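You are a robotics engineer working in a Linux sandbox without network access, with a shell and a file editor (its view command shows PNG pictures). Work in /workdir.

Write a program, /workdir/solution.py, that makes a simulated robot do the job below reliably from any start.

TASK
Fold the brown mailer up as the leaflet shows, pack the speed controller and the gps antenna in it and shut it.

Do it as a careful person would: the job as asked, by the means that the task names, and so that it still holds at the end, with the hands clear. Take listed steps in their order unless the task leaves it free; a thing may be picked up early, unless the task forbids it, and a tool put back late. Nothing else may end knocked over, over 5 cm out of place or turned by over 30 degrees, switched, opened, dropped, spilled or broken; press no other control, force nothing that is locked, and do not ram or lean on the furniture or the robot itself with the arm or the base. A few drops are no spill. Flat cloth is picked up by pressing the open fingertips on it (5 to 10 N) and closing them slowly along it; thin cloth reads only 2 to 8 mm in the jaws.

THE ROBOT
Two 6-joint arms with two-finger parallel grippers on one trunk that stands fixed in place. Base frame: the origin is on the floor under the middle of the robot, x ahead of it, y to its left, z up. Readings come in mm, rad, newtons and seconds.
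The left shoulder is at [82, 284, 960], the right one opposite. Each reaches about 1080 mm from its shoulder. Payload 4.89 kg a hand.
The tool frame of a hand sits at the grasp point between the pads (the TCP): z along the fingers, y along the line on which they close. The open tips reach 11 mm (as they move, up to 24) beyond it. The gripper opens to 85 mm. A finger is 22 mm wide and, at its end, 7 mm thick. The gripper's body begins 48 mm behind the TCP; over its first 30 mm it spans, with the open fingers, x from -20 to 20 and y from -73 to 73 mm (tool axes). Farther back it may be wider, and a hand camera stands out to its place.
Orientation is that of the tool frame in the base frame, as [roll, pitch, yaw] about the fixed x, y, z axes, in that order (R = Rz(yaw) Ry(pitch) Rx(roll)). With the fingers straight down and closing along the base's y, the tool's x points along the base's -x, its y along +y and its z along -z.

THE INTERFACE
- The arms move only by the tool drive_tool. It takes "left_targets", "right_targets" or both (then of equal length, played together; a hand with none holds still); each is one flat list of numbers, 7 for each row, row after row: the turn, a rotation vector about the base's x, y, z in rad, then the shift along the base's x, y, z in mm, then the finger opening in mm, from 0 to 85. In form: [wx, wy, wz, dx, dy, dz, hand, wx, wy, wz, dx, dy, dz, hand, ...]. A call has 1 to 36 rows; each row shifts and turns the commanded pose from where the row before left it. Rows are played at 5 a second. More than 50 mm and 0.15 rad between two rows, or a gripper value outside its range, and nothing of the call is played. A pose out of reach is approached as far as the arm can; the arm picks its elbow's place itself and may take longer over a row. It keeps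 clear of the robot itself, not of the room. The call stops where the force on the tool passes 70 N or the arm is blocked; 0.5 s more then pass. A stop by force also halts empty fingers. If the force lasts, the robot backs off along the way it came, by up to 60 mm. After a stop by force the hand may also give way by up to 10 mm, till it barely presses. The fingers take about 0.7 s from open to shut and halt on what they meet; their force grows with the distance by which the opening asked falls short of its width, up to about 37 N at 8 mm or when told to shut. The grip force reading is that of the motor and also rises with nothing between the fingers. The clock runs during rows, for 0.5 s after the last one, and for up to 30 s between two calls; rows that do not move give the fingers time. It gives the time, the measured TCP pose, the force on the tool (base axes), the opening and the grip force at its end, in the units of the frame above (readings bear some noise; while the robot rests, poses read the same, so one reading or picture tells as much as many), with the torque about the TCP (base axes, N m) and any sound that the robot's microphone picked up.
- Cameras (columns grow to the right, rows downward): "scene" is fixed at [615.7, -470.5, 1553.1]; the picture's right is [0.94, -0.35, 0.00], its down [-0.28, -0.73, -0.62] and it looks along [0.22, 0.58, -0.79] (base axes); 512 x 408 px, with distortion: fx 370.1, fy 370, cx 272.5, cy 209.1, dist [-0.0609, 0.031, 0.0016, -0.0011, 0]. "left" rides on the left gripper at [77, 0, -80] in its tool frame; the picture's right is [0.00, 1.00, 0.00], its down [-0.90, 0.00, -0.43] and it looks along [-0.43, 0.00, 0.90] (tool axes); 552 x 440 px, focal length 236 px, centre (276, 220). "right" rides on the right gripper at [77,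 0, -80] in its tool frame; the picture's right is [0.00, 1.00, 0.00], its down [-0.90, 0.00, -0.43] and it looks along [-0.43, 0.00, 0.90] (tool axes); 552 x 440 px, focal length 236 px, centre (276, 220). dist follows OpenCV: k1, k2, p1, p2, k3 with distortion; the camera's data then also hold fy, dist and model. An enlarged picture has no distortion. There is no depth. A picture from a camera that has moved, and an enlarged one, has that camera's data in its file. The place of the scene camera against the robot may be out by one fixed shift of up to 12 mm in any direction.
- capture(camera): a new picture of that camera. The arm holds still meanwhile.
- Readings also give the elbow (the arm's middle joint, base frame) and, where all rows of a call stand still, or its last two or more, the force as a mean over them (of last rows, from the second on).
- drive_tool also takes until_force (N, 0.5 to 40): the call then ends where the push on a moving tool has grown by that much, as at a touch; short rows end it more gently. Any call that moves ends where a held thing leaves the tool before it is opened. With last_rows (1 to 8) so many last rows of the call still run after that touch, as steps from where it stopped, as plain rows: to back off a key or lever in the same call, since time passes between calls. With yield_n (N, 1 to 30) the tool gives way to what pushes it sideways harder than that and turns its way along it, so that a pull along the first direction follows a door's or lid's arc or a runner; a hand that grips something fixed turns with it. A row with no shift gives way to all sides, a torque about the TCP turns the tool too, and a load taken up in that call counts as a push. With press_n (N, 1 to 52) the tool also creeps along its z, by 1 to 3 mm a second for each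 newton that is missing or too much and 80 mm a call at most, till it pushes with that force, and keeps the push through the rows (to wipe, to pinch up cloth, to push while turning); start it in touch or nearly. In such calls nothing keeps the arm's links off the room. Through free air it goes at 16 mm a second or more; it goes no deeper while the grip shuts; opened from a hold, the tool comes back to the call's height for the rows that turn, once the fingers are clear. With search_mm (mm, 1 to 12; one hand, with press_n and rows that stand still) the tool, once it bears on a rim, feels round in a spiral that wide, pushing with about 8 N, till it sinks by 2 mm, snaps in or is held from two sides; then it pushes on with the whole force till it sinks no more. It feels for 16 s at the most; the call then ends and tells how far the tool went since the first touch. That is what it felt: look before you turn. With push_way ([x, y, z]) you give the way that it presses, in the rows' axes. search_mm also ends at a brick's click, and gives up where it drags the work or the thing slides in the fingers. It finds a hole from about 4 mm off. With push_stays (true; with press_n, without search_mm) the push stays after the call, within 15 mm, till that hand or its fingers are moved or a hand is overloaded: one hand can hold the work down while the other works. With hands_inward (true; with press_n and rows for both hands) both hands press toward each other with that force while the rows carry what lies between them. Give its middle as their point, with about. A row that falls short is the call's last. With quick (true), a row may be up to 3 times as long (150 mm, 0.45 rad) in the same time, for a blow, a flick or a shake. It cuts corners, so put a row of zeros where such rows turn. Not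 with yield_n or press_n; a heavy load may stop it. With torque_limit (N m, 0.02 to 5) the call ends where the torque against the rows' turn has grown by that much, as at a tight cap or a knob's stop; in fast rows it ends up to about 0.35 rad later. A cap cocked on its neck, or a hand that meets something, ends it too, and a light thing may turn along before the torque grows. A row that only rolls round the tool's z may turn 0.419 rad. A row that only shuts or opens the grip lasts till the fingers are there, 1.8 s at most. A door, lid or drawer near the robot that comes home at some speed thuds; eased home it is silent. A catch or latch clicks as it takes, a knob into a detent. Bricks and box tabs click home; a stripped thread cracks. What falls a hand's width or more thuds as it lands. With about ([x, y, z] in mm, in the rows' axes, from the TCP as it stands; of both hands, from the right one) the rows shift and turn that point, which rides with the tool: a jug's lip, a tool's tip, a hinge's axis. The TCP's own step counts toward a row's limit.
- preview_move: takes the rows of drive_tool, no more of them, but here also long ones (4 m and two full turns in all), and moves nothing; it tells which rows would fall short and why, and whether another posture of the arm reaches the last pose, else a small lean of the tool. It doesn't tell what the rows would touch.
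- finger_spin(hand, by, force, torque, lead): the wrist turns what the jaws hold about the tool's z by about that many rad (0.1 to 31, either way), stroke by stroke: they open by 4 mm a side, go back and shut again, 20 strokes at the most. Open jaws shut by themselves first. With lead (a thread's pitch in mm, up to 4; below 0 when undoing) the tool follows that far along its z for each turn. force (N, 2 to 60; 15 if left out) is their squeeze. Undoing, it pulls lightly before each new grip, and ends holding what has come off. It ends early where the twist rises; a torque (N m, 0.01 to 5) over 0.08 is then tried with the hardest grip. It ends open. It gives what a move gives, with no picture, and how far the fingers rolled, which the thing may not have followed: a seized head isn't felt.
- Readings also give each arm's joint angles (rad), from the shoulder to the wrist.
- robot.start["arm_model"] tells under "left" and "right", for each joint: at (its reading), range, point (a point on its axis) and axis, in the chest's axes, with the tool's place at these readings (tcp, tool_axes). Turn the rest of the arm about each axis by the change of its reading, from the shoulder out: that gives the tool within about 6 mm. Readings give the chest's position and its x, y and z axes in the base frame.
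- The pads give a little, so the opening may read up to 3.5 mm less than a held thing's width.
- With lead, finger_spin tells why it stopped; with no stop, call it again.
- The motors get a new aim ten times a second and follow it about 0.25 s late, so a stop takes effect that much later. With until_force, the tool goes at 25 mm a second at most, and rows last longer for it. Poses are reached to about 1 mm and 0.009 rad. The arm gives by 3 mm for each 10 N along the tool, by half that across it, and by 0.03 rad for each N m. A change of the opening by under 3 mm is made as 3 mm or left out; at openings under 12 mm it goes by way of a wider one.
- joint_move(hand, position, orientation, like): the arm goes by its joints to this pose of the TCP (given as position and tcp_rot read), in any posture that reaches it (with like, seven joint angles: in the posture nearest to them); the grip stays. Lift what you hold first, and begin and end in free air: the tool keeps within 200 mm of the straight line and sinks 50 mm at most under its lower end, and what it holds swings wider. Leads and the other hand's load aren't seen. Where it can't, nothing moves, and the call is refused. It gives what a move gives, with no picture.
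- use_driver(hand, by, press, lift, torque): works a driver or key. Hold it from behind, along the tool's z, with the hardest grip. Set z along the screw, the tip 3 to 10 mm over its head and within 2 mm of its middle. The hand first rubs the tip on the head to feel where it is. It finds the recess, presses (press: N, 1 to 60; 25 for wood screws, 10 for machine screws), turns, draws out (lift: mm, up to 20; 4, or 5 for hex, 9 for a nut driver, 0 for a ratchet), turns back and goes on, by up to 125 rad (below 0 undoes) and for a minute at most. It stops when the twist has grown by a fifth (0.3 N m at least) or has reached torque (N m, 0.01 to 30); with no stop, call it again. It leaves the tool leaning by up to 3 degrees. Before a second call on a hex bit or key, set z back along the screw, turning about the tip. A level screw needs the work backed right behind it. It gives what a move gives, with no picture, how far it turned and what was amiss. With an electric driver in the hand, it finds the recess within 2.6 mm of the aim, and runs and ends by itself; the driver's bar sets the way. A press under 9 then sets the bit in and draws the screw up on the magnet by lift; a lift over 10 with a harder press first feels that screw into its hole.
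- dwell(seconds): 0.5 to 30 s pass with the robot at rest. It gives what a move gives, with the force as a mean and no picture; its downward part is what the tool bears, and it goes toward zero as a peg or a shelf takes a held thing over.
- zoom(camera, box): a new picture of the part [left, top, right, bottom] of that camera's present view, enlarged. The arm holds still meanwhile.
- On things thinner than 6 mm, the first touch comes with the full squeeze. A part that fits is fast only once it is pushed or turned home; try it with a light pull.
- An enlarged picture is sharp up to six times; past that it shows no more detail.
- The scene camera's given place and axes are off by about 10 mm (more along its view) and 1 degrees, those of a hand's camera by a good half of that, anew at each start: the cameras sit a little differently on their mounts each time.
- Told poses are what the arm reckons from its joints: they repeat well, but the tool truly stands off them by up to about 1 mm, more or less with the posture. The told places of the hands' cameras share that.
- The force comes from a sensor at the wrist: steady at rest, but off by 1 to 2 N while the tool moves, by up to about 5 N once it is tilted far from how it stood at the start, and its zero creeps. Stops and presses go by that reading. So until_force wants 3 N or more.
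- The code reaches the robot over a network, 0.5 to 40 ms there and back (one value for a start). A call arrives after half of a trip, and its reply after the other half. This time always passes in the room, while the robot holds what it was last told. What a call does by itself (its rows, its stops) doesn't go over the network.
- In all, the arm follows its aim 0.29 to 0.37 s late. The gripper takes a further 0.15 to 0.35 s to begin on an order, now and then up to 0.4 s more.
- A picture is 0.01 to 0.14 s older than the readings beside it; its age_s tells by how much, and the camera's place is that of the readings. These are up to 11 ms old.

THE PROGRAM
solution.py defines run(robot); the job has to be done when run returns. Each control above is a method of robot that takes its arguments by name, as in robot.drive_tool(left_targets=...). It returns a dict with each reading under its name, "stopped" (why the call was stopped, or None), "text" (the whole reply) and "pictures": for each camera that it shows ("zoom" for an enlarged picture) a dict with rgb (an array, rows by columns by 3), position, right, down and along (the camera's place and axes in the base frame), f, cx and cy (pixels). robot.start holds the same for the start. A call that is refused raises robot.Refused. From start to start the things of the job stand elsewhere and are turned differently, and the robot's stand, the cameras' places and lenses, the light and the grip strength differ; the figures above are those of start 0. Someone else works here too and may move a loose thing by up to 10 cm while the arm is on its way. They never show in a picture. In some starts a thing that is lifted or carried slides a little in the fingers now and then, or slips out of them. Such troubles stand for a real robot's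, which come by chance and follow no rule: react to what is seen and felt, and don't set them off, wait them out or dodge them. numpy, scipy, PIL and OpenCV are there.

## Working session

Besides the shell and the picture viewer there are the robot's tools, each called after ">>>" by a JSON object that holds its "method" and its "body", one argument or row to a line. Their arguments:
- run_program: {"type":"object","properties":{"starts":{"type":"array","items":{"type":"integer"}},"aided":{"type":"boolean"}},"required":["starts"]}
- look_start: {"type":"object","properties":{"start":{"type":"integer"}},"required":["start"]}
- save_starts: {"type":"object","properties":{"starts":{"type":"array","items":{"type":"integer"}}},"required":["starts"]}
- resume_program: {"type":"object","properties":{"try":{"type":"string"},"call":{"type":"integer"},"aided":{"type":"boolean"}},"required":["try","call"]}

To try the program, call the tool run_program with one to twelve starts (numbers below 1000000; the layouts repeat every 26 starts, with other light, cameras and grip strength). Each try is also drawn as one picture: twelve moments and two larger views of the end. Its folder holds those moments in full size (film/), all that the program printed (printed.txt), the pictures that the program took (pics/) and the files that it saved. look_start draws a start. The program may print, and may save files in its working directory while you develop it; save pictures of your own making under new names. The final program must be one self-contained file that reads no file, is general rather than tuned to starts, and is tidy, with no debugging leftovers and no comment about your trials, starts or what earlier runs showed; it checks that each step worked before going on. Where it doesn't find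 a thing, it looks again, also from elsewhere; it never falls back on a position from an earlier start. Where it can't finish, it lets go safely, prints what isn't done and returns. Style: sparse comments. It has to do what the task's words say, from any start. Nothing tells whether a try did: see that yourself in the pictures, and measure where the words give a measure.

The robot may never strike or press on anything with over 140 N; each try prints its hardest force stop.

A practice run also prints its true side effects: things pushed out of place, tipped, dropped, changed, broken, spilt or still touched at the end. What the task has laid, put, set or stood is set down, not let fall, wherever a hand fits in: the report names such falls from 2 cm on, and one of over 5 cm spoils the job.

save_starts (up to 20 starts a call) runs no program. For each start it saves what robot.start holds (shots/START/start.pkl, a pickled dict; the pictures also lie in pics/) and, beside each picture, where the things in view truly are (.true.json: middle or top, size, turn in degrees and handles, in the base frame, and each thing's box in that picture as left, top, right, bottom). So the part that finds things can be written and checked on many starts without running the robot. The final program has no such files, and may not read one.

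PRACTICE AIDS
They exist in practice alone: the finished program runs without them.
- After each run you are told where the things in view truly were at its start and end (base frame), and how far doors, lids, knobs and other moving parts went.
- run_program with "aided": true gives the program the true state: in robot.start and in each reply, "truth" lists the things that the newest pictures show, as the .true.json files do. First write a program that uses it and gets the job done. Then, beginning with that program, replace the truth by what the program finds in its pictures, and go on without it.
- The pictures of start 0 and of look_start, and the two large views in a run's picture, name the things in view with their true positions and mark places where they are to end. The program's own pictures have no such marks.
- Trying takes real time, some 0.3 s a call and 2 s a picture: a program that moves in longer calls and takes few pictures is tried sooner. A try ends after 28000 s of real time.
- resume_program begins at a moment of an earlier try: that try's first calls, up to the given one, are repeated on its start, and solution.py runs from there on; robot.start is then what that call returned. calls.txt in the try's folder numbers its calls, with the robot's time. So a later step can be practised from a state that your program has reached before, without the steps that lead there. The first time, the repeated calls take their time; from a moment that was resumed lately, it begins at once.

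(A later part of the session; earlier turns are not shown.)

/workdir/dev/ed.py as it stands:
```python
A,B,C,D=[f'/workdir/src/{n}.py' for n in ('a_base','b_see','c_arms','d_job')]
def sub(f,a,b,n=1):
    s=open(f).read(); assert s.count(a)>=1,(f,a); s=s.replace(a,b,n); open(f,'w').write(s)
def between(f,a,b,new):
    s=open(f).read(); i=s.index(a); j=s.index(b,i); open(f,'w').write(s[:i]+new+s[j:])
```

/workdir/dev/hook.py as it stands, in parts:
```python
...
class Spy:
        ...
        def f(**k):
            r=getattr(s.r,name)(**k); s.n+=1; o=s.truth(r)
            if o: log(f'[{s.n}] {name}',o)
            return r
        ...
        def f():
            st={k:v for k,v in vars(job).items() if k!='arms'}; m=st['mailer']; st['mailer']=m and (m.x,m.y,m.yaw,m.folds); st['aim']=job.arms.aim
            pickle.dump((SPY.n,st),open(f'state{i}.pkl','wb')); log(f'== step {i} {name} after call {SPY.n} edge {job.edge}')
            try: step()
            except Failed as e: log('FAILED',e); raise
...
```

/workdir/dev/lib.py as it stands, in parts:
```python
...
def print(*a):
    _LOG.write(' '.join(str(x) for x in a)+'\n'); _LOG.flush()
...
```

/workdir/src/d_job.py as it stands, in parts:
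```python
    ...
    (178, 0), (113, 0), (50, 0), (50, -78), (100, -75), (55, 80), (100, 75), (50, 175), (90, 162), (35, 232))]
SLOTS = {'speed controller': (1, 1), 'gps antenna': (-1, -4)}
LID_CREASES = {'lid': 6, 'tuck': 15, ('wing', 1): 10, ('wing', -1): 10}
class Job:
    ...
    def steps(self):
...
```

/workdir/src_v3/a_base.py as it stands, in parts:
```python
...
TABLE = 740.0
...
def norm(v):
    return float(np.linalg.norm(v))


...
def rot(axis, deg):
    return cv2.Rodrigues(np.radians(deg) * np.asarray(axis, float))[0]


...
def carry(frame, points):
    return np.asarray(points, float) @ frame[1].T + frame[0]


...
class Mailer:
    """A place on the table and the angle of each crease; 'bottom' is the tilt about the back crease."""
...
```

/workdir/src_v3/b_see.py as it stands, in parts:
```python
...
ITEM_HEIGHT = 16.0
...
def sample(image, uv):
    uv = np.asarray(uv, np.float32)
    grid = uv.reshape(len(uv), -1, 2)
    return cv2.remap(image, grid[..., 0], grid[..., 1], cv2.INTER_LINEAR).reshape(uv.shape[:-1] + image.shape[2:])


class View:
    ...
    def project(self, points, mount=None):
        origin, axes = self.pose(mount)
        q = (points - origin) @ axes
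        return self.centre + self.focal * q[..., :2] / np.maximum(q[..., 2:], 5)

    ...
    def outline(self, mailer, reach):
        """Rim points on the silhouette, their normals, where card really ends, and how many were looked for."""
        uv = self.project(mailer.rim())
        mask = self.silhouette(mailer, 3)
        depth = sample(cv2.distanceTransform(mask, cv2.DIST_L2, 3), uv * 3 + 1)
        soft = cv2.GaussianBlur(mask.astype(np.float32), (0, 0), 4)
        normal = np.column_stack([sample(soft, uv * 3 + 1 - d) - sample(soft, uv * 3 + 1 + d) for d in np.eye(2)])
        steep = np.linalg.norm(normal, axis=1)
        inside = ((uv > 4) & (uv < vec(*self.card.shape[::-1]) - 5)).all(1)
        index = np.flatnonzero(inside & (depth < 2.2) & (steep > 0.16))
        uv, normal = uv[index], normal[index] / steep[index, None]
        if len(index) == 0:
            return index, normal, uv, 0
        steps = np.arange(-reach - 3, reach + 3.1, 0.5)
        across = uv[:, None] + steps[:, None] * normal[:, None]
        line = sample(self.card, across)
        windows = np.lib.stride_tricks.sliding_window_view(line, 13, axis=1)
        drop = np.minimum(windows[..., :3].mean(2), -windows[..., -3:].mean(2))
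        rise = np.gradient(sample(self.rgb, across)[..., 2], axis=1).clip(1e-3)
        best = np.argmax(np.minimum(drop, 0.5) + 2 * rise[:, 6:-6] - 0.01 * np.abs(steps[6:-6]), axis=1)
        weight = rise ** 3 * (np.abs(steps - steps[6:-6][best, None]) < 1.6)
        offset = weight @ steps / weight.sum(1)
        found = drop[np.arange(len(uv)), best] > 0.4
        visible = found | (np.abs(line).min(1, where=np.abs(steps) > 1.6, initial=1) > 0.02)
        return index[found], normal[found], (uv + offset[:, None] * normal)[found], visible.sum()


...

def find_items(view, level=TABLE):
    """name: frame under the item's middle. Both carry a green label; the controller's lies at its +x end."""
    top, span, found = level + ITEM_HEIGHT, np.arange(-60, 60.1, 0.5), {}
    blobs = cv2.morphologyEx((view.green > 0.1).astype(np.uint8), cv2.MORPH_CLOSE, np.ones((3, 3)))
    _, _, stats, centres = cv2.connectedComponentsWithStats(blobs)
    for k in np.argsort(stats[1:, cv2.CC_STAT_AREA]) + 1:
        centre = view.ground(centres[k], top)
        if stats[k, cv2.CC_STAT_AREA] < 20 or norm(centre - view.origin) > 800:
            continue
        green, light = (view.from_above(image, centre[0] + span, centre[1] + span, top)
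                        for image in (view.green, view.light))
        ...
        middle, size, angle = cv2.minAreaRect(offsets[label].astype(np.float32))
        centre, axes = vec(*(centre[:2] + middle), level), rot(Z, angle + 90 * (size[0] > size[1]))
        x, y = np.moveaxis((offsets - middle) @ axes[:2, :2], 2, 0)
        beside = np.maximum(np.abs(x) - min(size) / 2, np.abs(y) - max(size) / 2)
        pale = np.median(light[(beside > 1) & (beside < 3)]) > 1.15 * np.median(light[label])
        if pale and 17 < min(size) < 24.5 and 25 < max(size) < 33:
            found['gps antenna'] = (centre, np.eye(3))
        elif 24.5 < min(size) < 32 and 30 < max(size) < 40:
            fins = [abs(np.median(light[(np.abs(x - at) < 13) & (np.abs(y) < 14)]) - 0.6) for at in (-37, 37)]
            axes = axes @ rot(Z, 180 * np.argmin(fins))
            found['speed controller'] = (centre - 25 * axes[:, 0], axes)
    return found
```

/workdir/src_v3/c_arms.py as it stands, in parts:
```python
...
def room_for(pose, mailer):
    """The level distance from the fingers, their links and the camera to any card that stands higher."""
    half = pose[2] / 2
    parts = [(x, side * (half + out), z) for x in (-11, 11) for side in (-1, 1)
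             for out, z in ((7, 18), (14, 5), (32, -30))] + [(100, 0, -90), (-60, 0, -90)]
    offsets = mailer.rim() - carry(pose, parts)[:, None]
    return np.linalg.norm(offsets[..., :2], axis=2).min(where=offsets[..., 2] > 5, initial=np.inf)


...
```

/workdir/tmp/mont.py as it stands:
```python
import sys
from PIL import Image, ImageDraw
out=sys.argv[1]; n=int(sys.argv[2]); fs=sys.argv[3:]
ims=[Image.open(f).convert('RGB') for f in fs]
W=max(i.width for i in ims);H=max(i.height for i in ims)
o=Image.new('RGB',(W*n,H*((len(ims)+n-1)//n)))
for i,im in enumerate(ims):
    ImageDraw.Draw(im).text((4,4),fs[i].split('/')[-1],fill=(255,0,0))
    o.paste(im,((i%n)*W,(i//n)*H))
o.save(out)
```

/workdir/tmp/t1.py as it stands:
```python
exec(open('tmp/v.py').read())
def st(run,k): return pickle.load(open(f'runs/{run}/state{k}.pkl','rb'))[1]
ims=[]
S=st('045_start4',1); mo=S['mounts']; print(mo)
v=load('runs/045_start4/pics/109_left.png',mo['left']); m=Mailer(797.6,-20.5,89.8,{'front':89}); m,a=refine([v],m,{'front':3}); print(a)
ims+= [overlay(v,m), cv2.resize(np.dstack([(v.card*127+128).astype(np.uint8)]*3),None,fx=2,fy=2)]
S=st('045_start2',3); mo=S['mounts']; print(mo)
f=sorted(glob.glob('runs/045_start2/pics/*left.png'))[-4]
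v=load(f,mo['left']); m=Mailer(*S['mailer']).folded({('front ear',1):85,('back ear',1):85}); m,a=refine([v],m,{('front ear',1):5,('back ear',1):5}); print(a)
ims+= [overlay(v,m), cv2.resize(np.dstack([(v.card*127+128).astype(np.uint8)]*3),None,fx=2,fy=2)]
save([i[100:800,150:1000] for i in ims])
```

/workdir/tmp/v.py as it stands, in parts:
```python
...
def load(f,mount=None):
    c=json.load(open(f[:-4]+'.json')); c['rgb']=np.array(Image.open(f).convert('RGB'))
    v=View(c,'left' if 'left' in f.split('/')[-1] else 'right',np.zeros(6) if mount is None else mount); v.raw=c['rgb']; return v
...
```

View /workdir/tmp/m.png

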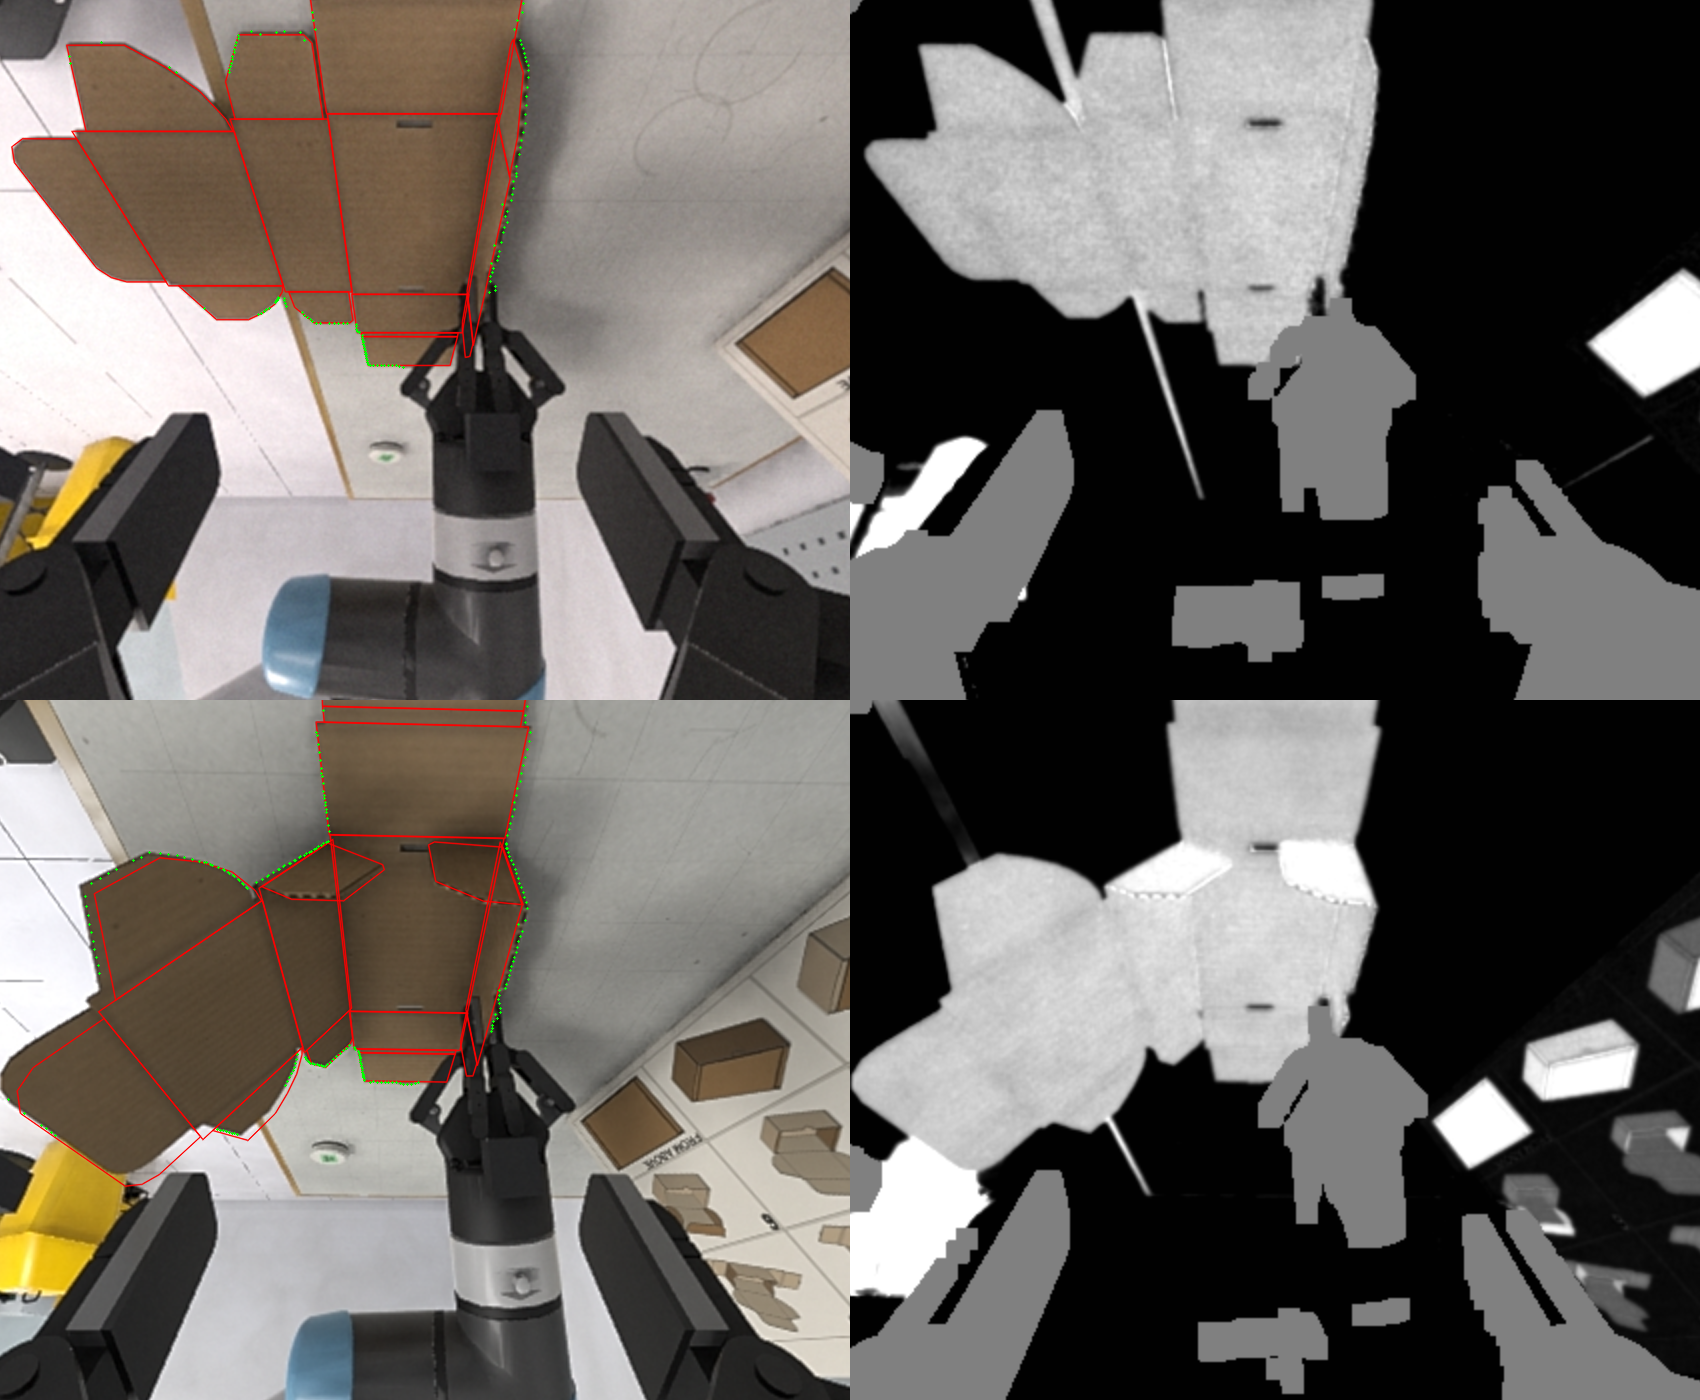

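```bash
cd /workdir && cat > tmp/t2.py <<'E'
exec(open('tmp/v.py').read())
np.set_printoptions(precision=2,suppress=True,linewidth=220)
def st(run,k): return pickle.load(open(f'runs/{run}/state{k}.pkl','rb'))[1]
S=st('045_start4',1); mo=S['mounts']
v=load('runs/045_start4/pics/109_left.png',mo['left']); m=Mailer(797.6,-20.5,89.8,{'front':89})
for P,d in (((-5,260.7,0),(0,1,0)),((121,170,3),(1,0,0)),((100,-52,3),(0,-1,0)),((110,52,3),(0,1,0))):
    a=v.project(carry(m.frame,P)); b=v.project(carry(m.frame,np.array(P)+d)); n=(b-a)/norm(b-a)
    st_=np.arange(-5,5.1,.5); q=a+st_[:,None]*n
    print(P); print(sample(v.card,q)); print(sample(v.rgb,q)[:,2]); 
E
python3 tmp/t2.py; python3 tmp/mont.py tmp/m.png 3 runs/045_start1/pics/{189,193,196}_left.png $(ls runs/045_start3/pics/*left.png | tail -15 | head -3)
```

```text
(-5, 260.7, 0)
[ 0.41  0.43  0.42  0.41  0.39  0.37  0.33  0.28  0.19  0.1  -0.04 -0.19 -0.42 -0.65 -0.81 -0.96 -0.98 -1.   -1.   -1.   -1.  ]
[0.46 0.45 0.45 0.45 0.46 0.46 0.47 0.48 0.49 0.5  0.53 0.57 0.68 0.78 0.96 1.13 1.28 1.42 1.47 1.52 1.53]
(121, 170, 3)
[ 0.57  0.56  0.54  0.52  0.48  0.44  0.39  0.32  0.24  0.1  -0.03 -0.38 -0.72 -0.87 -0.96 -1.   -1.   -1.   -1.   -1.   -1.  ]
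[0.47 0.47 0.48 0.49 0.51 0.52 0.52 0.51 0.51 0.49 0.48 0.56 0.65 0.78 0.93 1.02 1.06 1.09 1.09 1.08 1.07]
(100, -52, 3)
[0.65 0.67 0.68 0.69 0.7  0.68 0.64 0.58 0.5  0.48 0.49 0.52 0.57 0.59 0.59 0.58 0.55 0.55 0.57 0.57 0.56]
[0.33 0.33 0.32 0.32 0.32 0.33 0.34 0.36 0.39 0.4  0.4  0.4  0.4  0.4  0.41 0.41 0.41 0.42 0.42 0.42 0.42]
(110, 52, 3)
[0.52 0.51 0.49 0.46 0.44 0.41 0.37 0.33 0.34 0.35 0.53 0.72 0.79 0.85 0.62 0.37 0.38 0.4  0.45 0.52 0.54]
[0.46 0.46 0.47 0.47 0.47 0.47 0.47 0.48 0.46 0.44 0.38 0.32 0.3  0.29 0.36 0.44 0.46 0.48 0.48 0.47 0.47]
```

View /workdir/tmp/m.png

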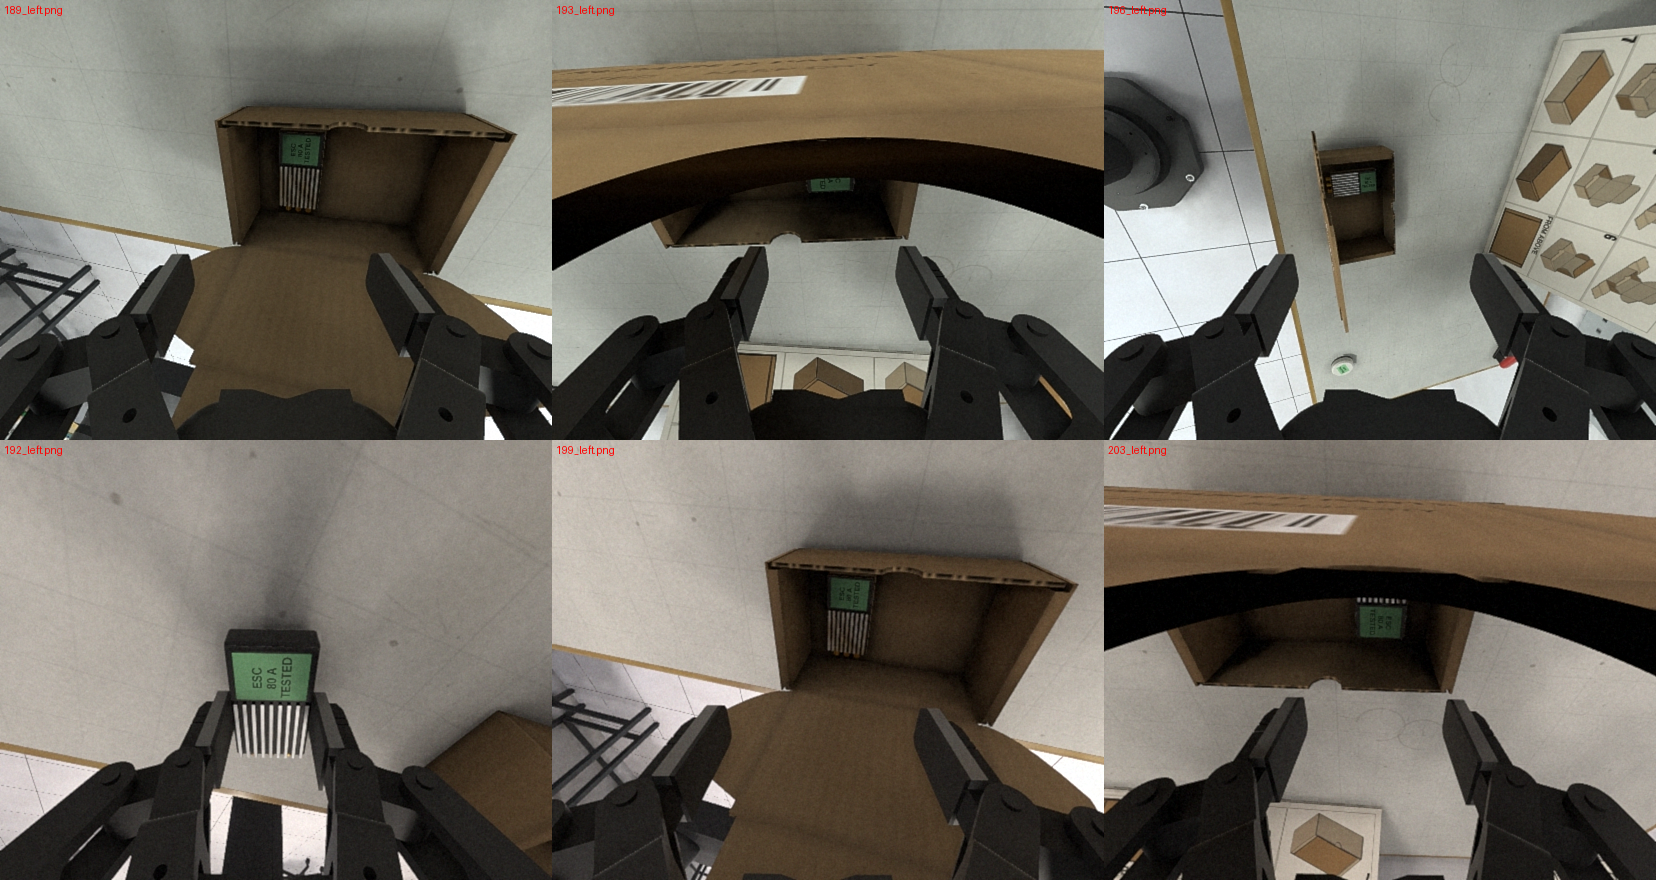

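```bash
cd /workdir && cat > tmp/t3.py <<'E'
exec(open('tmp/v.py').read())
np.set_printoptions(precision=2,suppress=True,linewidth=220)
from multiprocessing import Pool
def job(f):
    run=f.split('/')[1]
    try: mo=pickle.load(open(f'runs/{run}/state1.pkl','rb'))[1]['mounts']
    except Exception: return
    v=load(f,mo['left' if 'left' in f.split('/')[-1] else 'right'])
    it=find_items(v).get('speed controller')
    if it is None: return
    c=it[0]+25*it[1][:,0]+16*Z
    def patch(im,x0,x1,h):
        xs,ys=np.meshgrid(np.arange(x0,x1,.5),np.arange(-h,h,.5),indexing='ij')
        return sample(im,v.project(c+xs[...,None]*it[1][:,0]+ys[...,None]*it[1][:,1]))
    L=np.median(patch(v.light,-10,10,14)); o=[]
    for a,b in ((-45,-22),(22,45)):
        l=patch(v.light,a,b,14); 
        o.append([np.median(l)/L,np.median(patch(v.warm,a,b,14)),np.std(l.mean(0))/L, np.median(patch(v.light,a,b,14))])
    return f'{run[4:]:8s}{f.split("/")[-1][:5]} d{norm(c-v.origin):4.0f} {it[0][:2].round()} L{L:.2f}',np.array(o)
fs=sorted(glob.glob('runs/04[15]_*/pics/*[th].png'))
fs=[f for f in fs if 'scene' not in f]
with Pool(8) as p: R=[r for r in p.map(job,fs) if r]
print(len(R))
pickle.dump(R,open('tmp/fins.pkl','wb'))
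A=np.array([r[1] for r in R])
for k,n in enumerate(('ratio','warm','stripe','light')):
    print(n,'fins',np.percentile(A[:,0,k],[0,5,25,50,75,95,100]),'other',np.percentile(A[:,1,k],[0,5,25,50,75,95,100]))
for r in R:
    a=r[1]
    if a[0,2]<a[1,2] or a[0,1]>0.12 or not .7<a[0,0]<1.4: print(r[0],a[0],a[1])
E
nproc; time python3 tmp/t3.py | head -70
```

```text
2
103
ratio fins [0.39 0.63 0.76 0.85 1.27 1.59 1.72] other [0.07 0.32 0.74 1.16 1.29 1.45 1.55]
warm fins [-0.03 -0.03 -0.02 -0.01  0.01  0.21  0.29] other [-0.03 -0.   -0.    0.    0.21  0.27  0.3 ]
stripe fins [0.   0.01 0.03 0.06 0.15 0.32 0.49] other [0.   0.01 0.01 0.03 0.07 0.31 0.51]
light fins [0.11 0.28 0.43 0.52 0.58 0.7  0.75] other [0.02 0.1  0.2  0.89 0.97 1.03 1.13]
start0  000_l d 521 [943. 401.] L0.70 [0.67 0.   0.03 0.46] [1.36 0.03 0.01 0.94]
start0  022_r d 504 [946. 398.] L0.59 [ 0.77 -0.03  0.02  0.45] [ 1.51 -0.    0.1   0.88]
start0  026_l d 210 [945. 401.] L0.80 [ 0.62 -0.03  0.22  0.49] [1.23 0.   0.02 0.98]
start0  187_l d 209 [765. 489.] L0.75 [ 0.68 -0.03  0.23  0.51] [1.2  0.   0.01 0.9 ]
start0  218_r d 151 [ 775. -207.] L0.62 [ 0.93 -0.01  0.21  0.57] [ 1.52 -0.    0.34  0.94]
start23 008_l d 661 [840. 367.] L0.75 [ 0.82 -0.03  0.04  0.61] [ 1.04 -0.    0.2   0.78]
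start23 172_l d 131 [762. 247.] L0.61 [0.77 0.   0.1  0.47] [ 1.09 -0.01  0.51  0.66]
start23 186_l d 434 [716.  32.] L0.25 [ 1.48 -0.    0.05  0.36] [0.46 0.26 0.04 0.11]
start23 206_r d 212 [762.  34.] L0.31 [1.04 0.03 0.   0.32] [0.82 0.09 0.31 0.25]
start23 220_r d 388 [716.  39.] L0.34 [1.53 0.24 0.01 0.52] [0.78 0.21 0.11 0.26]
start23 236_r d 385 [716.  36.] L0.32 [1.6  0.25 0.   0.52] [0.67 0.21 0.11 0.22]
start24 008_l d 463 [660. 386.] L0.86 [ 0.85 -0.02  0.02  0.73] [ 1.25 -0.    0.43  1.07]
start24 026_l d 183 [660. 387.] L0.83 [ 0.63 -0.01  0.25  0.52] [1.17 0.   0.01 0.97]
start24 189_l d 184 [666. 420.] L0.82 [ 0.58 -0.02  0.23  0.48] [1.16 0.   0.01 0.95]
start24 201_l d 365 [706. 312.] L0.74 [ 0.8  -0.01  0.03  0.59] [1.13 0.   0.03 0.83]
start24 205_l d 211 [706. 311.] L0.83 [ 0.6  -0.03  0.26  0.5 ] [ 1.16 -0.    0.03  0.96]
start24 235_r d 152 [ 719. -247.] L0.62 [0.56 0.   0.08 0.35] [0.57 0.   0.11 0.35]
start24 246_r d 386 [661.  41.] L0.31 [1.3  0.22 0.02 0.41] [1.13 0.04 0.05 0.36]
start1  000_l d 361 [777. 361.] L0.83 [ 0.67 -0.02  0.05  0.56] [1.12 0.   0.02 0.93]
start1  172_l d 184 [778. 363.] L0.84 [ 0.64 -0.02  0.22  0.54] [1.13 0.   0.01 0.94]
start1  182_l d 129 [764. 247.] L0.77 [0.69 0.   0.03 0.53] [ 1.03 -0.03  0.47  0.79]
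start1  189_l d 208 [760.  33.] L0.29 [1.28 0.04 0.01 0.37] [1.01 0.12 0.32 0.29]
start1  196_l d 384 [713.  31.] L0.31 [1.61 0.   0.11 0.5 ] [0.3  0.26 0.02 0.09]
start1  202_l d 394 [712.  31.] L0.31 [1.55 0.   0.1  0.49] [0.23 0.29 0.03 0.07]
start1  207_l d 393 [712.  30.] L0.31 [1.56 0.   0.13 0.49] [0.26 0.28 0.03 0.08]
start1  213_l d 393 [711.  30.] L0.32 [1.51 0.01 0.11 0.48] [0.24 0.3  0.04 0.08]
start1  218_l d 393 [710.  28.] L0.31 [1.55 0.01 0.09 0.48] [0.32 0.28 0.05 0.1 ]
start1  223_l d 393 [709.  28.] L0.33 [1.46 0.01 0.09 0.48] [0.32 0.27 0.05 0.1 ]
start1  229_l d 393 [708.  27.] L0.32 [1.63 0.01 0.1  0.53] [0.34 0.27 0.08 0.11]
start2  000_l d 421 [807. 297.] L0.73 [ 0.66 -0.02  0.03  0.48] [1.22 0.   0.01 0.89]
start2  008_l d 491 [807. 291.] L0.77 [ 0.71 -0.03  0.06  0.54] [1.3  0.   0.09 1.  ]
start2  022_r d 493 [808. 294.] L0.66 [ 0.77 -0.03  0.03  0.5 ] [1.33 0.   0.09 0.87]
start3  199_l d 210 [756.  37.] L0.27 [1.41 0.08 0.02 0.38] [0.98 0.11 0.29 0.26]
start3  203_l d 188 [759.  37.] L0.29 [0.39 0.29 0.04 0.11] [0.07 0.04 0.01 0.02]
start3  209_l d 396 [708.  34.] L0.27 [ 1.66 -0.    0.08  0.45] [0.53 0.26 0.07 0.14]
start3  215_l d 393 [707.  33.] L0.27 [ 1.71 -0.    0.07  0.46] [0.55 0.25 0.06 0.15]
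start3  220_l d 392 [706.  33.] L0.27 [ 1.72 -0.    0.07  0.46] [0.5  0.26 0.07 0.13]
start3  226_l d 393 [705.  32.] L0.28 [1.55 0.01 0.08 0.44] [0.53 0.25 0.07 0.15]
start3  231_l d 393 [704.  32.] L0.28 [1.52 0.01 0.11 0.43] [0.56 0.25 0.08 0.16]
start3  236_l d 393 [700.  29.] L0.28 [1.54 0.01 0.15 0.43] [0.64 0.25 0.07 0.18]
start4  002_l d 398 [901. 218.] L0.69 [ 0.7  -0.01  0.02  0.48] [1.21 0.   0.02 0.83]
start5  002_l d 355 [793. 317.] L0.75 [ 0.82 -0.02  0.02  0.62] [1.18 0.   0.02 0.89]
start5  022_r d 558 [791. 316.] L0.71 [ 0.85 -0.03  0.04  0.6 ] [ 1.16 -0.    0.14  0.82]
start5  207_r d 387 [660.  38.] L0.32 [1.25 0.21 0.01 0.4 ] [0.97 0.04 0.14 0.31]
start5  217_r d 386 [660.  38.] L0.31 [1.27 0.21 0.01 0.4 ] [0.87 0.08 0.13 0.27]
start5  227_r d 386 [658.  38.] L0.31 [1.22 0.21 0.02 0.38] [1.07 0.03 0.15 0.33]
start6  022_r d 527 [688. 299.] L0.69 [ 0.65 -0.03  0.08  0.45] [ 1.46 -0.    0.01  1.  ]
start6  188_l d 184 [669. 340.] L0.81 [ 0.67 -0.03  0.15  0.54] [ 1.2  -0.    0.02  0.98]
start6  204_l d 210 [758.  36.] L0.28 [1.23 0.05 0.02 0.35] [0.9  0.09 0.19 0.26]
start6  212_l d 384 [715.  31.] L0.28 [ 1.48 -0.01  0.06  0.41] [0.68 0.21 0.07 0.19]
start6  217_l d 393 [709.  29.] L0.25 [ 1.56 -0.01  0.19  0.39] [0.81 0.21 0.08 0.2 ]
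start6  223_l d 394 [708.  27.] L0.26 [ 1.46 -0.01  0.17  0.39] [0.7  0.21 0.06 0.19]
start6  228_l d 393 [708.  28.] L0.27 [ 1.42 -0.01  0.24  0.38] [0.75 0.21 0.05 0.2 ]
start6  234_l d 394 [707.  26.] L0.26 [ 1.55 -0.01  0.26  0.4 ] [0.73 0.21 0.07 0.19]
start6  239_l d 393 [702.  24.] L0.25 [ 1.54 -0.01  0.08  0.39] [0.81 0.22 0.08 0.2 ]
start6  244_l d 393 [702.  25.] L0.27 [ 1.43 -0.    0.08  0.39] [0.78 0.21 0.04 0.21]
real	0m9.997s
user	0m17.967s
sys	0m1.461s
```

```bash
cd /workdir && cat > tmp/t3.py <<'E'
exec(open('tmp/v.py').read())
np.set_printoptions(precision=2,suppress=True,linewidth=220)
from multiprocessing import Pool
def job(f):
    run=f.split('/')[1]
    try: mo=pickle.load(open(f'runs/{run}/state1.pkl','rb'))[1]['mounts']
    except Exception: return
    v=load(f,mo['left' if 'left' in f.split('/')[-1] else 'right'])
    it=find_items(v).get('speed controller')
    if it is None: return
    c=it[0]+25*it[1][:,0]+16*Z
    def patch(im,x0,x1,h):
        xs,ys=np.meshgrid(np.arange(x0,x1,.5),np.arange(-h,h,.5),indexing='ij')
        return sample(im,v.project(c+xs[...,None]*it[1][:,0]+ys[...,None]*it[1][:,1]))
    o=[]
    for a,b in ((-42,-22),(22,42)):
        l=patch(v.light,a,b,14); pr=l.mean(0)
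        rip=np.abs(cv2.GaussianBlur(pr[:,None],(0,0),1)-cv2.GaussianBlur(pr[:,None],(0,0),3))
        o.append([np.median(rip)/np.mean(l),np.median(patch(v.warm,a,b,14)),np.median(l)])
    o=np.array(o); sc=4*o[:,0]-np.abs(o[:,2]-.52)-2*np.maximum(o[:,1]-.04,0)
    return f'{run[4:]:8s}{f.split("/")[-1][:5]} d{norm(c-v.origin):4.0f} {it[0][:2].round()}',o,sc
fs=sorted(glob.glob('runs/04[15]_*/pics/*[th].png'))
fs=[f for f in fs if 'scene' not in f]
with Pool(2) as p: R=[r for r in p.map(job,fs) if r]
for r in R:
    a=r[1]
    if r[2][0]-r[2][1]<.25: print(r[0],a[0],a[1],'%.2f'%(r[2][0]-r[2][1]))
E
python3 tmp/t3.py | head -70
```

```text
start23 172_l d 131 [762. 247.] [0.   0.   0.43] [ 0.27 -0.01  0.66] -1.03
start23 200_r d 151 [ 745. -245.] [0.   0.01 0.76] [0.   0.   0.98] 0.22
start23 206_r d 212 [762.  34.] [0.   0.15 0.32] [0.24 0.09 0.26] -1.02
start23 220_r d 388 [716.  39.] [0.   0.24 0.52] [0.   0.21 0.25] 0.20
start23 236_r d 385 [716.  36.] [0.   0.24 0.52] [0.   0.22 0.2 ] 0.25
start24 235_r d 152 [ 719. -247.] [0.   0.   0.32] [0.   0.   0.35] -0.02
start24 246_r d 386 [661.  41.] [0.   0.22 0.39] [0.01 0.04 0.35] -0.35
start1  182_l d 129 [764. 247.] [0.  0.  0.5] [ 0.23 -0.02  0.79] -0.66
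start1  189_l d 208 [760.  33.] [0.   0.17 0.36] [0.2  0.12 0.29] -0.82
start3  199_l d 210 [756.  37.] [0.   0.19 0.37] [0.17 0.11 0.26] -0.71
start3  203_l d 188 [759.  37.] [0.01 0.3  0.11] [0.01 0.02 0.02] -0.40
start5  022_r d 558 [791. 316.] [ 0.   -0.03  0.6 ] [ 0.   -0.    0.81] 0.20
start5  207_r d 387 [660.  38.] [0.   0.21 0.37] [0.05 0.04 0.3 ] -0.48
start5  217_r d 386 [660.  38.] [0.   0.21 0.37] [0.06 0.08 0.27] -0.39
start5  227_r d 386 [658.  38.] [0.   0.21 0.35] [0.06 0.04 0.32] -0.55
start6  204_l d 210 [758.  36.] [0.   0.17 0.34] [0.11 0.09 0.26] -0.54
```

```bash
cd /workdir && python3 - <<'E'
exec(open('dev/ed.py').read())
between(B,"def find_items(","\0" if 0 else "    top, span, found",'''def finned(view, frame):
    """How much the patch at frame looks like cooling fins: rippled, mid grey and not brown."""
    uv = view.project(carry(frame, np.moveaxis(np.mgrid[-10:10:0.5, -14:14:0.5, 0:1][..., 0], 0, 2)))
    light = sample(view.light, uv)
    fine, coarse = (cv2.GaussianBlur(light.mean(0), (0, 0), sigma) for sigma in (1, 3))
    return (4 * np.median(np.abs(fine - coarse)) / max(light.mean(), 0.05) - abs(np.median(light) - 0.52)
            - 2 * max(np.median(sample(view.warm, uv)) - 0.04, 0))


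def find_items(view, level=TABLE):
    """name: frame under the item's middle. Both carry a green label; the controller's lies at its +x end."""
''')
between(B,"            fins = [abs(","            found['speed controller']",'''            axes = max(axes, axes @ rot(Z, 180), key=lambda a: finned(view, (centre + a @ (-32, 0, ITEM_HEIGHT), a)))
''')
sub(B,"steps = np.arange(-reach - 3, reach + 3.1, 0.5)","steps = np.arange(-reach - 4, reach + 4.1, 0.5)")
sub(B,"sliding_window_view(line, 13, axis=1)","sliding_window_view(line, 17, axis=1)")
sub(B,"np.minimum(windows[..., :3].mean(2), -windows[..., -3:].mean(2))","np.minimum(windows[..., :4].mean(2), -windows[..., -4:].mean(2))")
sub(B,"np.minimum(drop, 0.5) + 2 * rise[:, 6:-6] - 0.01 * np.abs(steps[6:-6])","np.minimum(drop, 0.3) + 2 * rise[:, 8:-8] - 0.01 * np.abs(steps[8:-8])")
sub(B,"steps[6:-6][best, None]","steps[8:-8][best, None]")
sub(B,"best] > 0.4","best] > 0.15")
sub(C,"+ [(100, 0, -90), (-60, 0, -90)]","+ [(x, 0, -90) for x in range(-60, 101, 20)]")
E
python3 tmp/t1.py; python3 tmp/t3.py
```

```text
{'left': array([ 1.7,  4.8,  7.7, -0.6, -0.2,  0. ]), 'right': array([-3.8, -1.4,  9. , -0.4,  0.1, -0.1])}
0.8971061093247589
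{'left': array([ 0.2, -5.5,  9.3,  0.5,  0.6, -0.4]), 'right': array([-4.3, -5.2, -0.3, -0.2,  0.5, -0.5])}
0.6388888888888888
start23 200_r d 151 [ 745. -245.] [0.   0.01 0.76] [0.   0.   0.98] 0.22
start23 220_r d 388 [716.  39.] [0.   0.24 0.52] [0.   0.21 0.25] 0.20
start23 236_r d 385 [716.  36.] [0.   0.24 0.52] [0.   0.22 0.2 ] 0.25
start24 235_r d 152 [ 732. -199.] [0.   0.   0.34] [0.   0.   0.33] 0.00
start5  022_r d 558 [791. 316.] [ 0.   -0.03  0.6 ] [ 0.   -0.    0.81] 0.20
```

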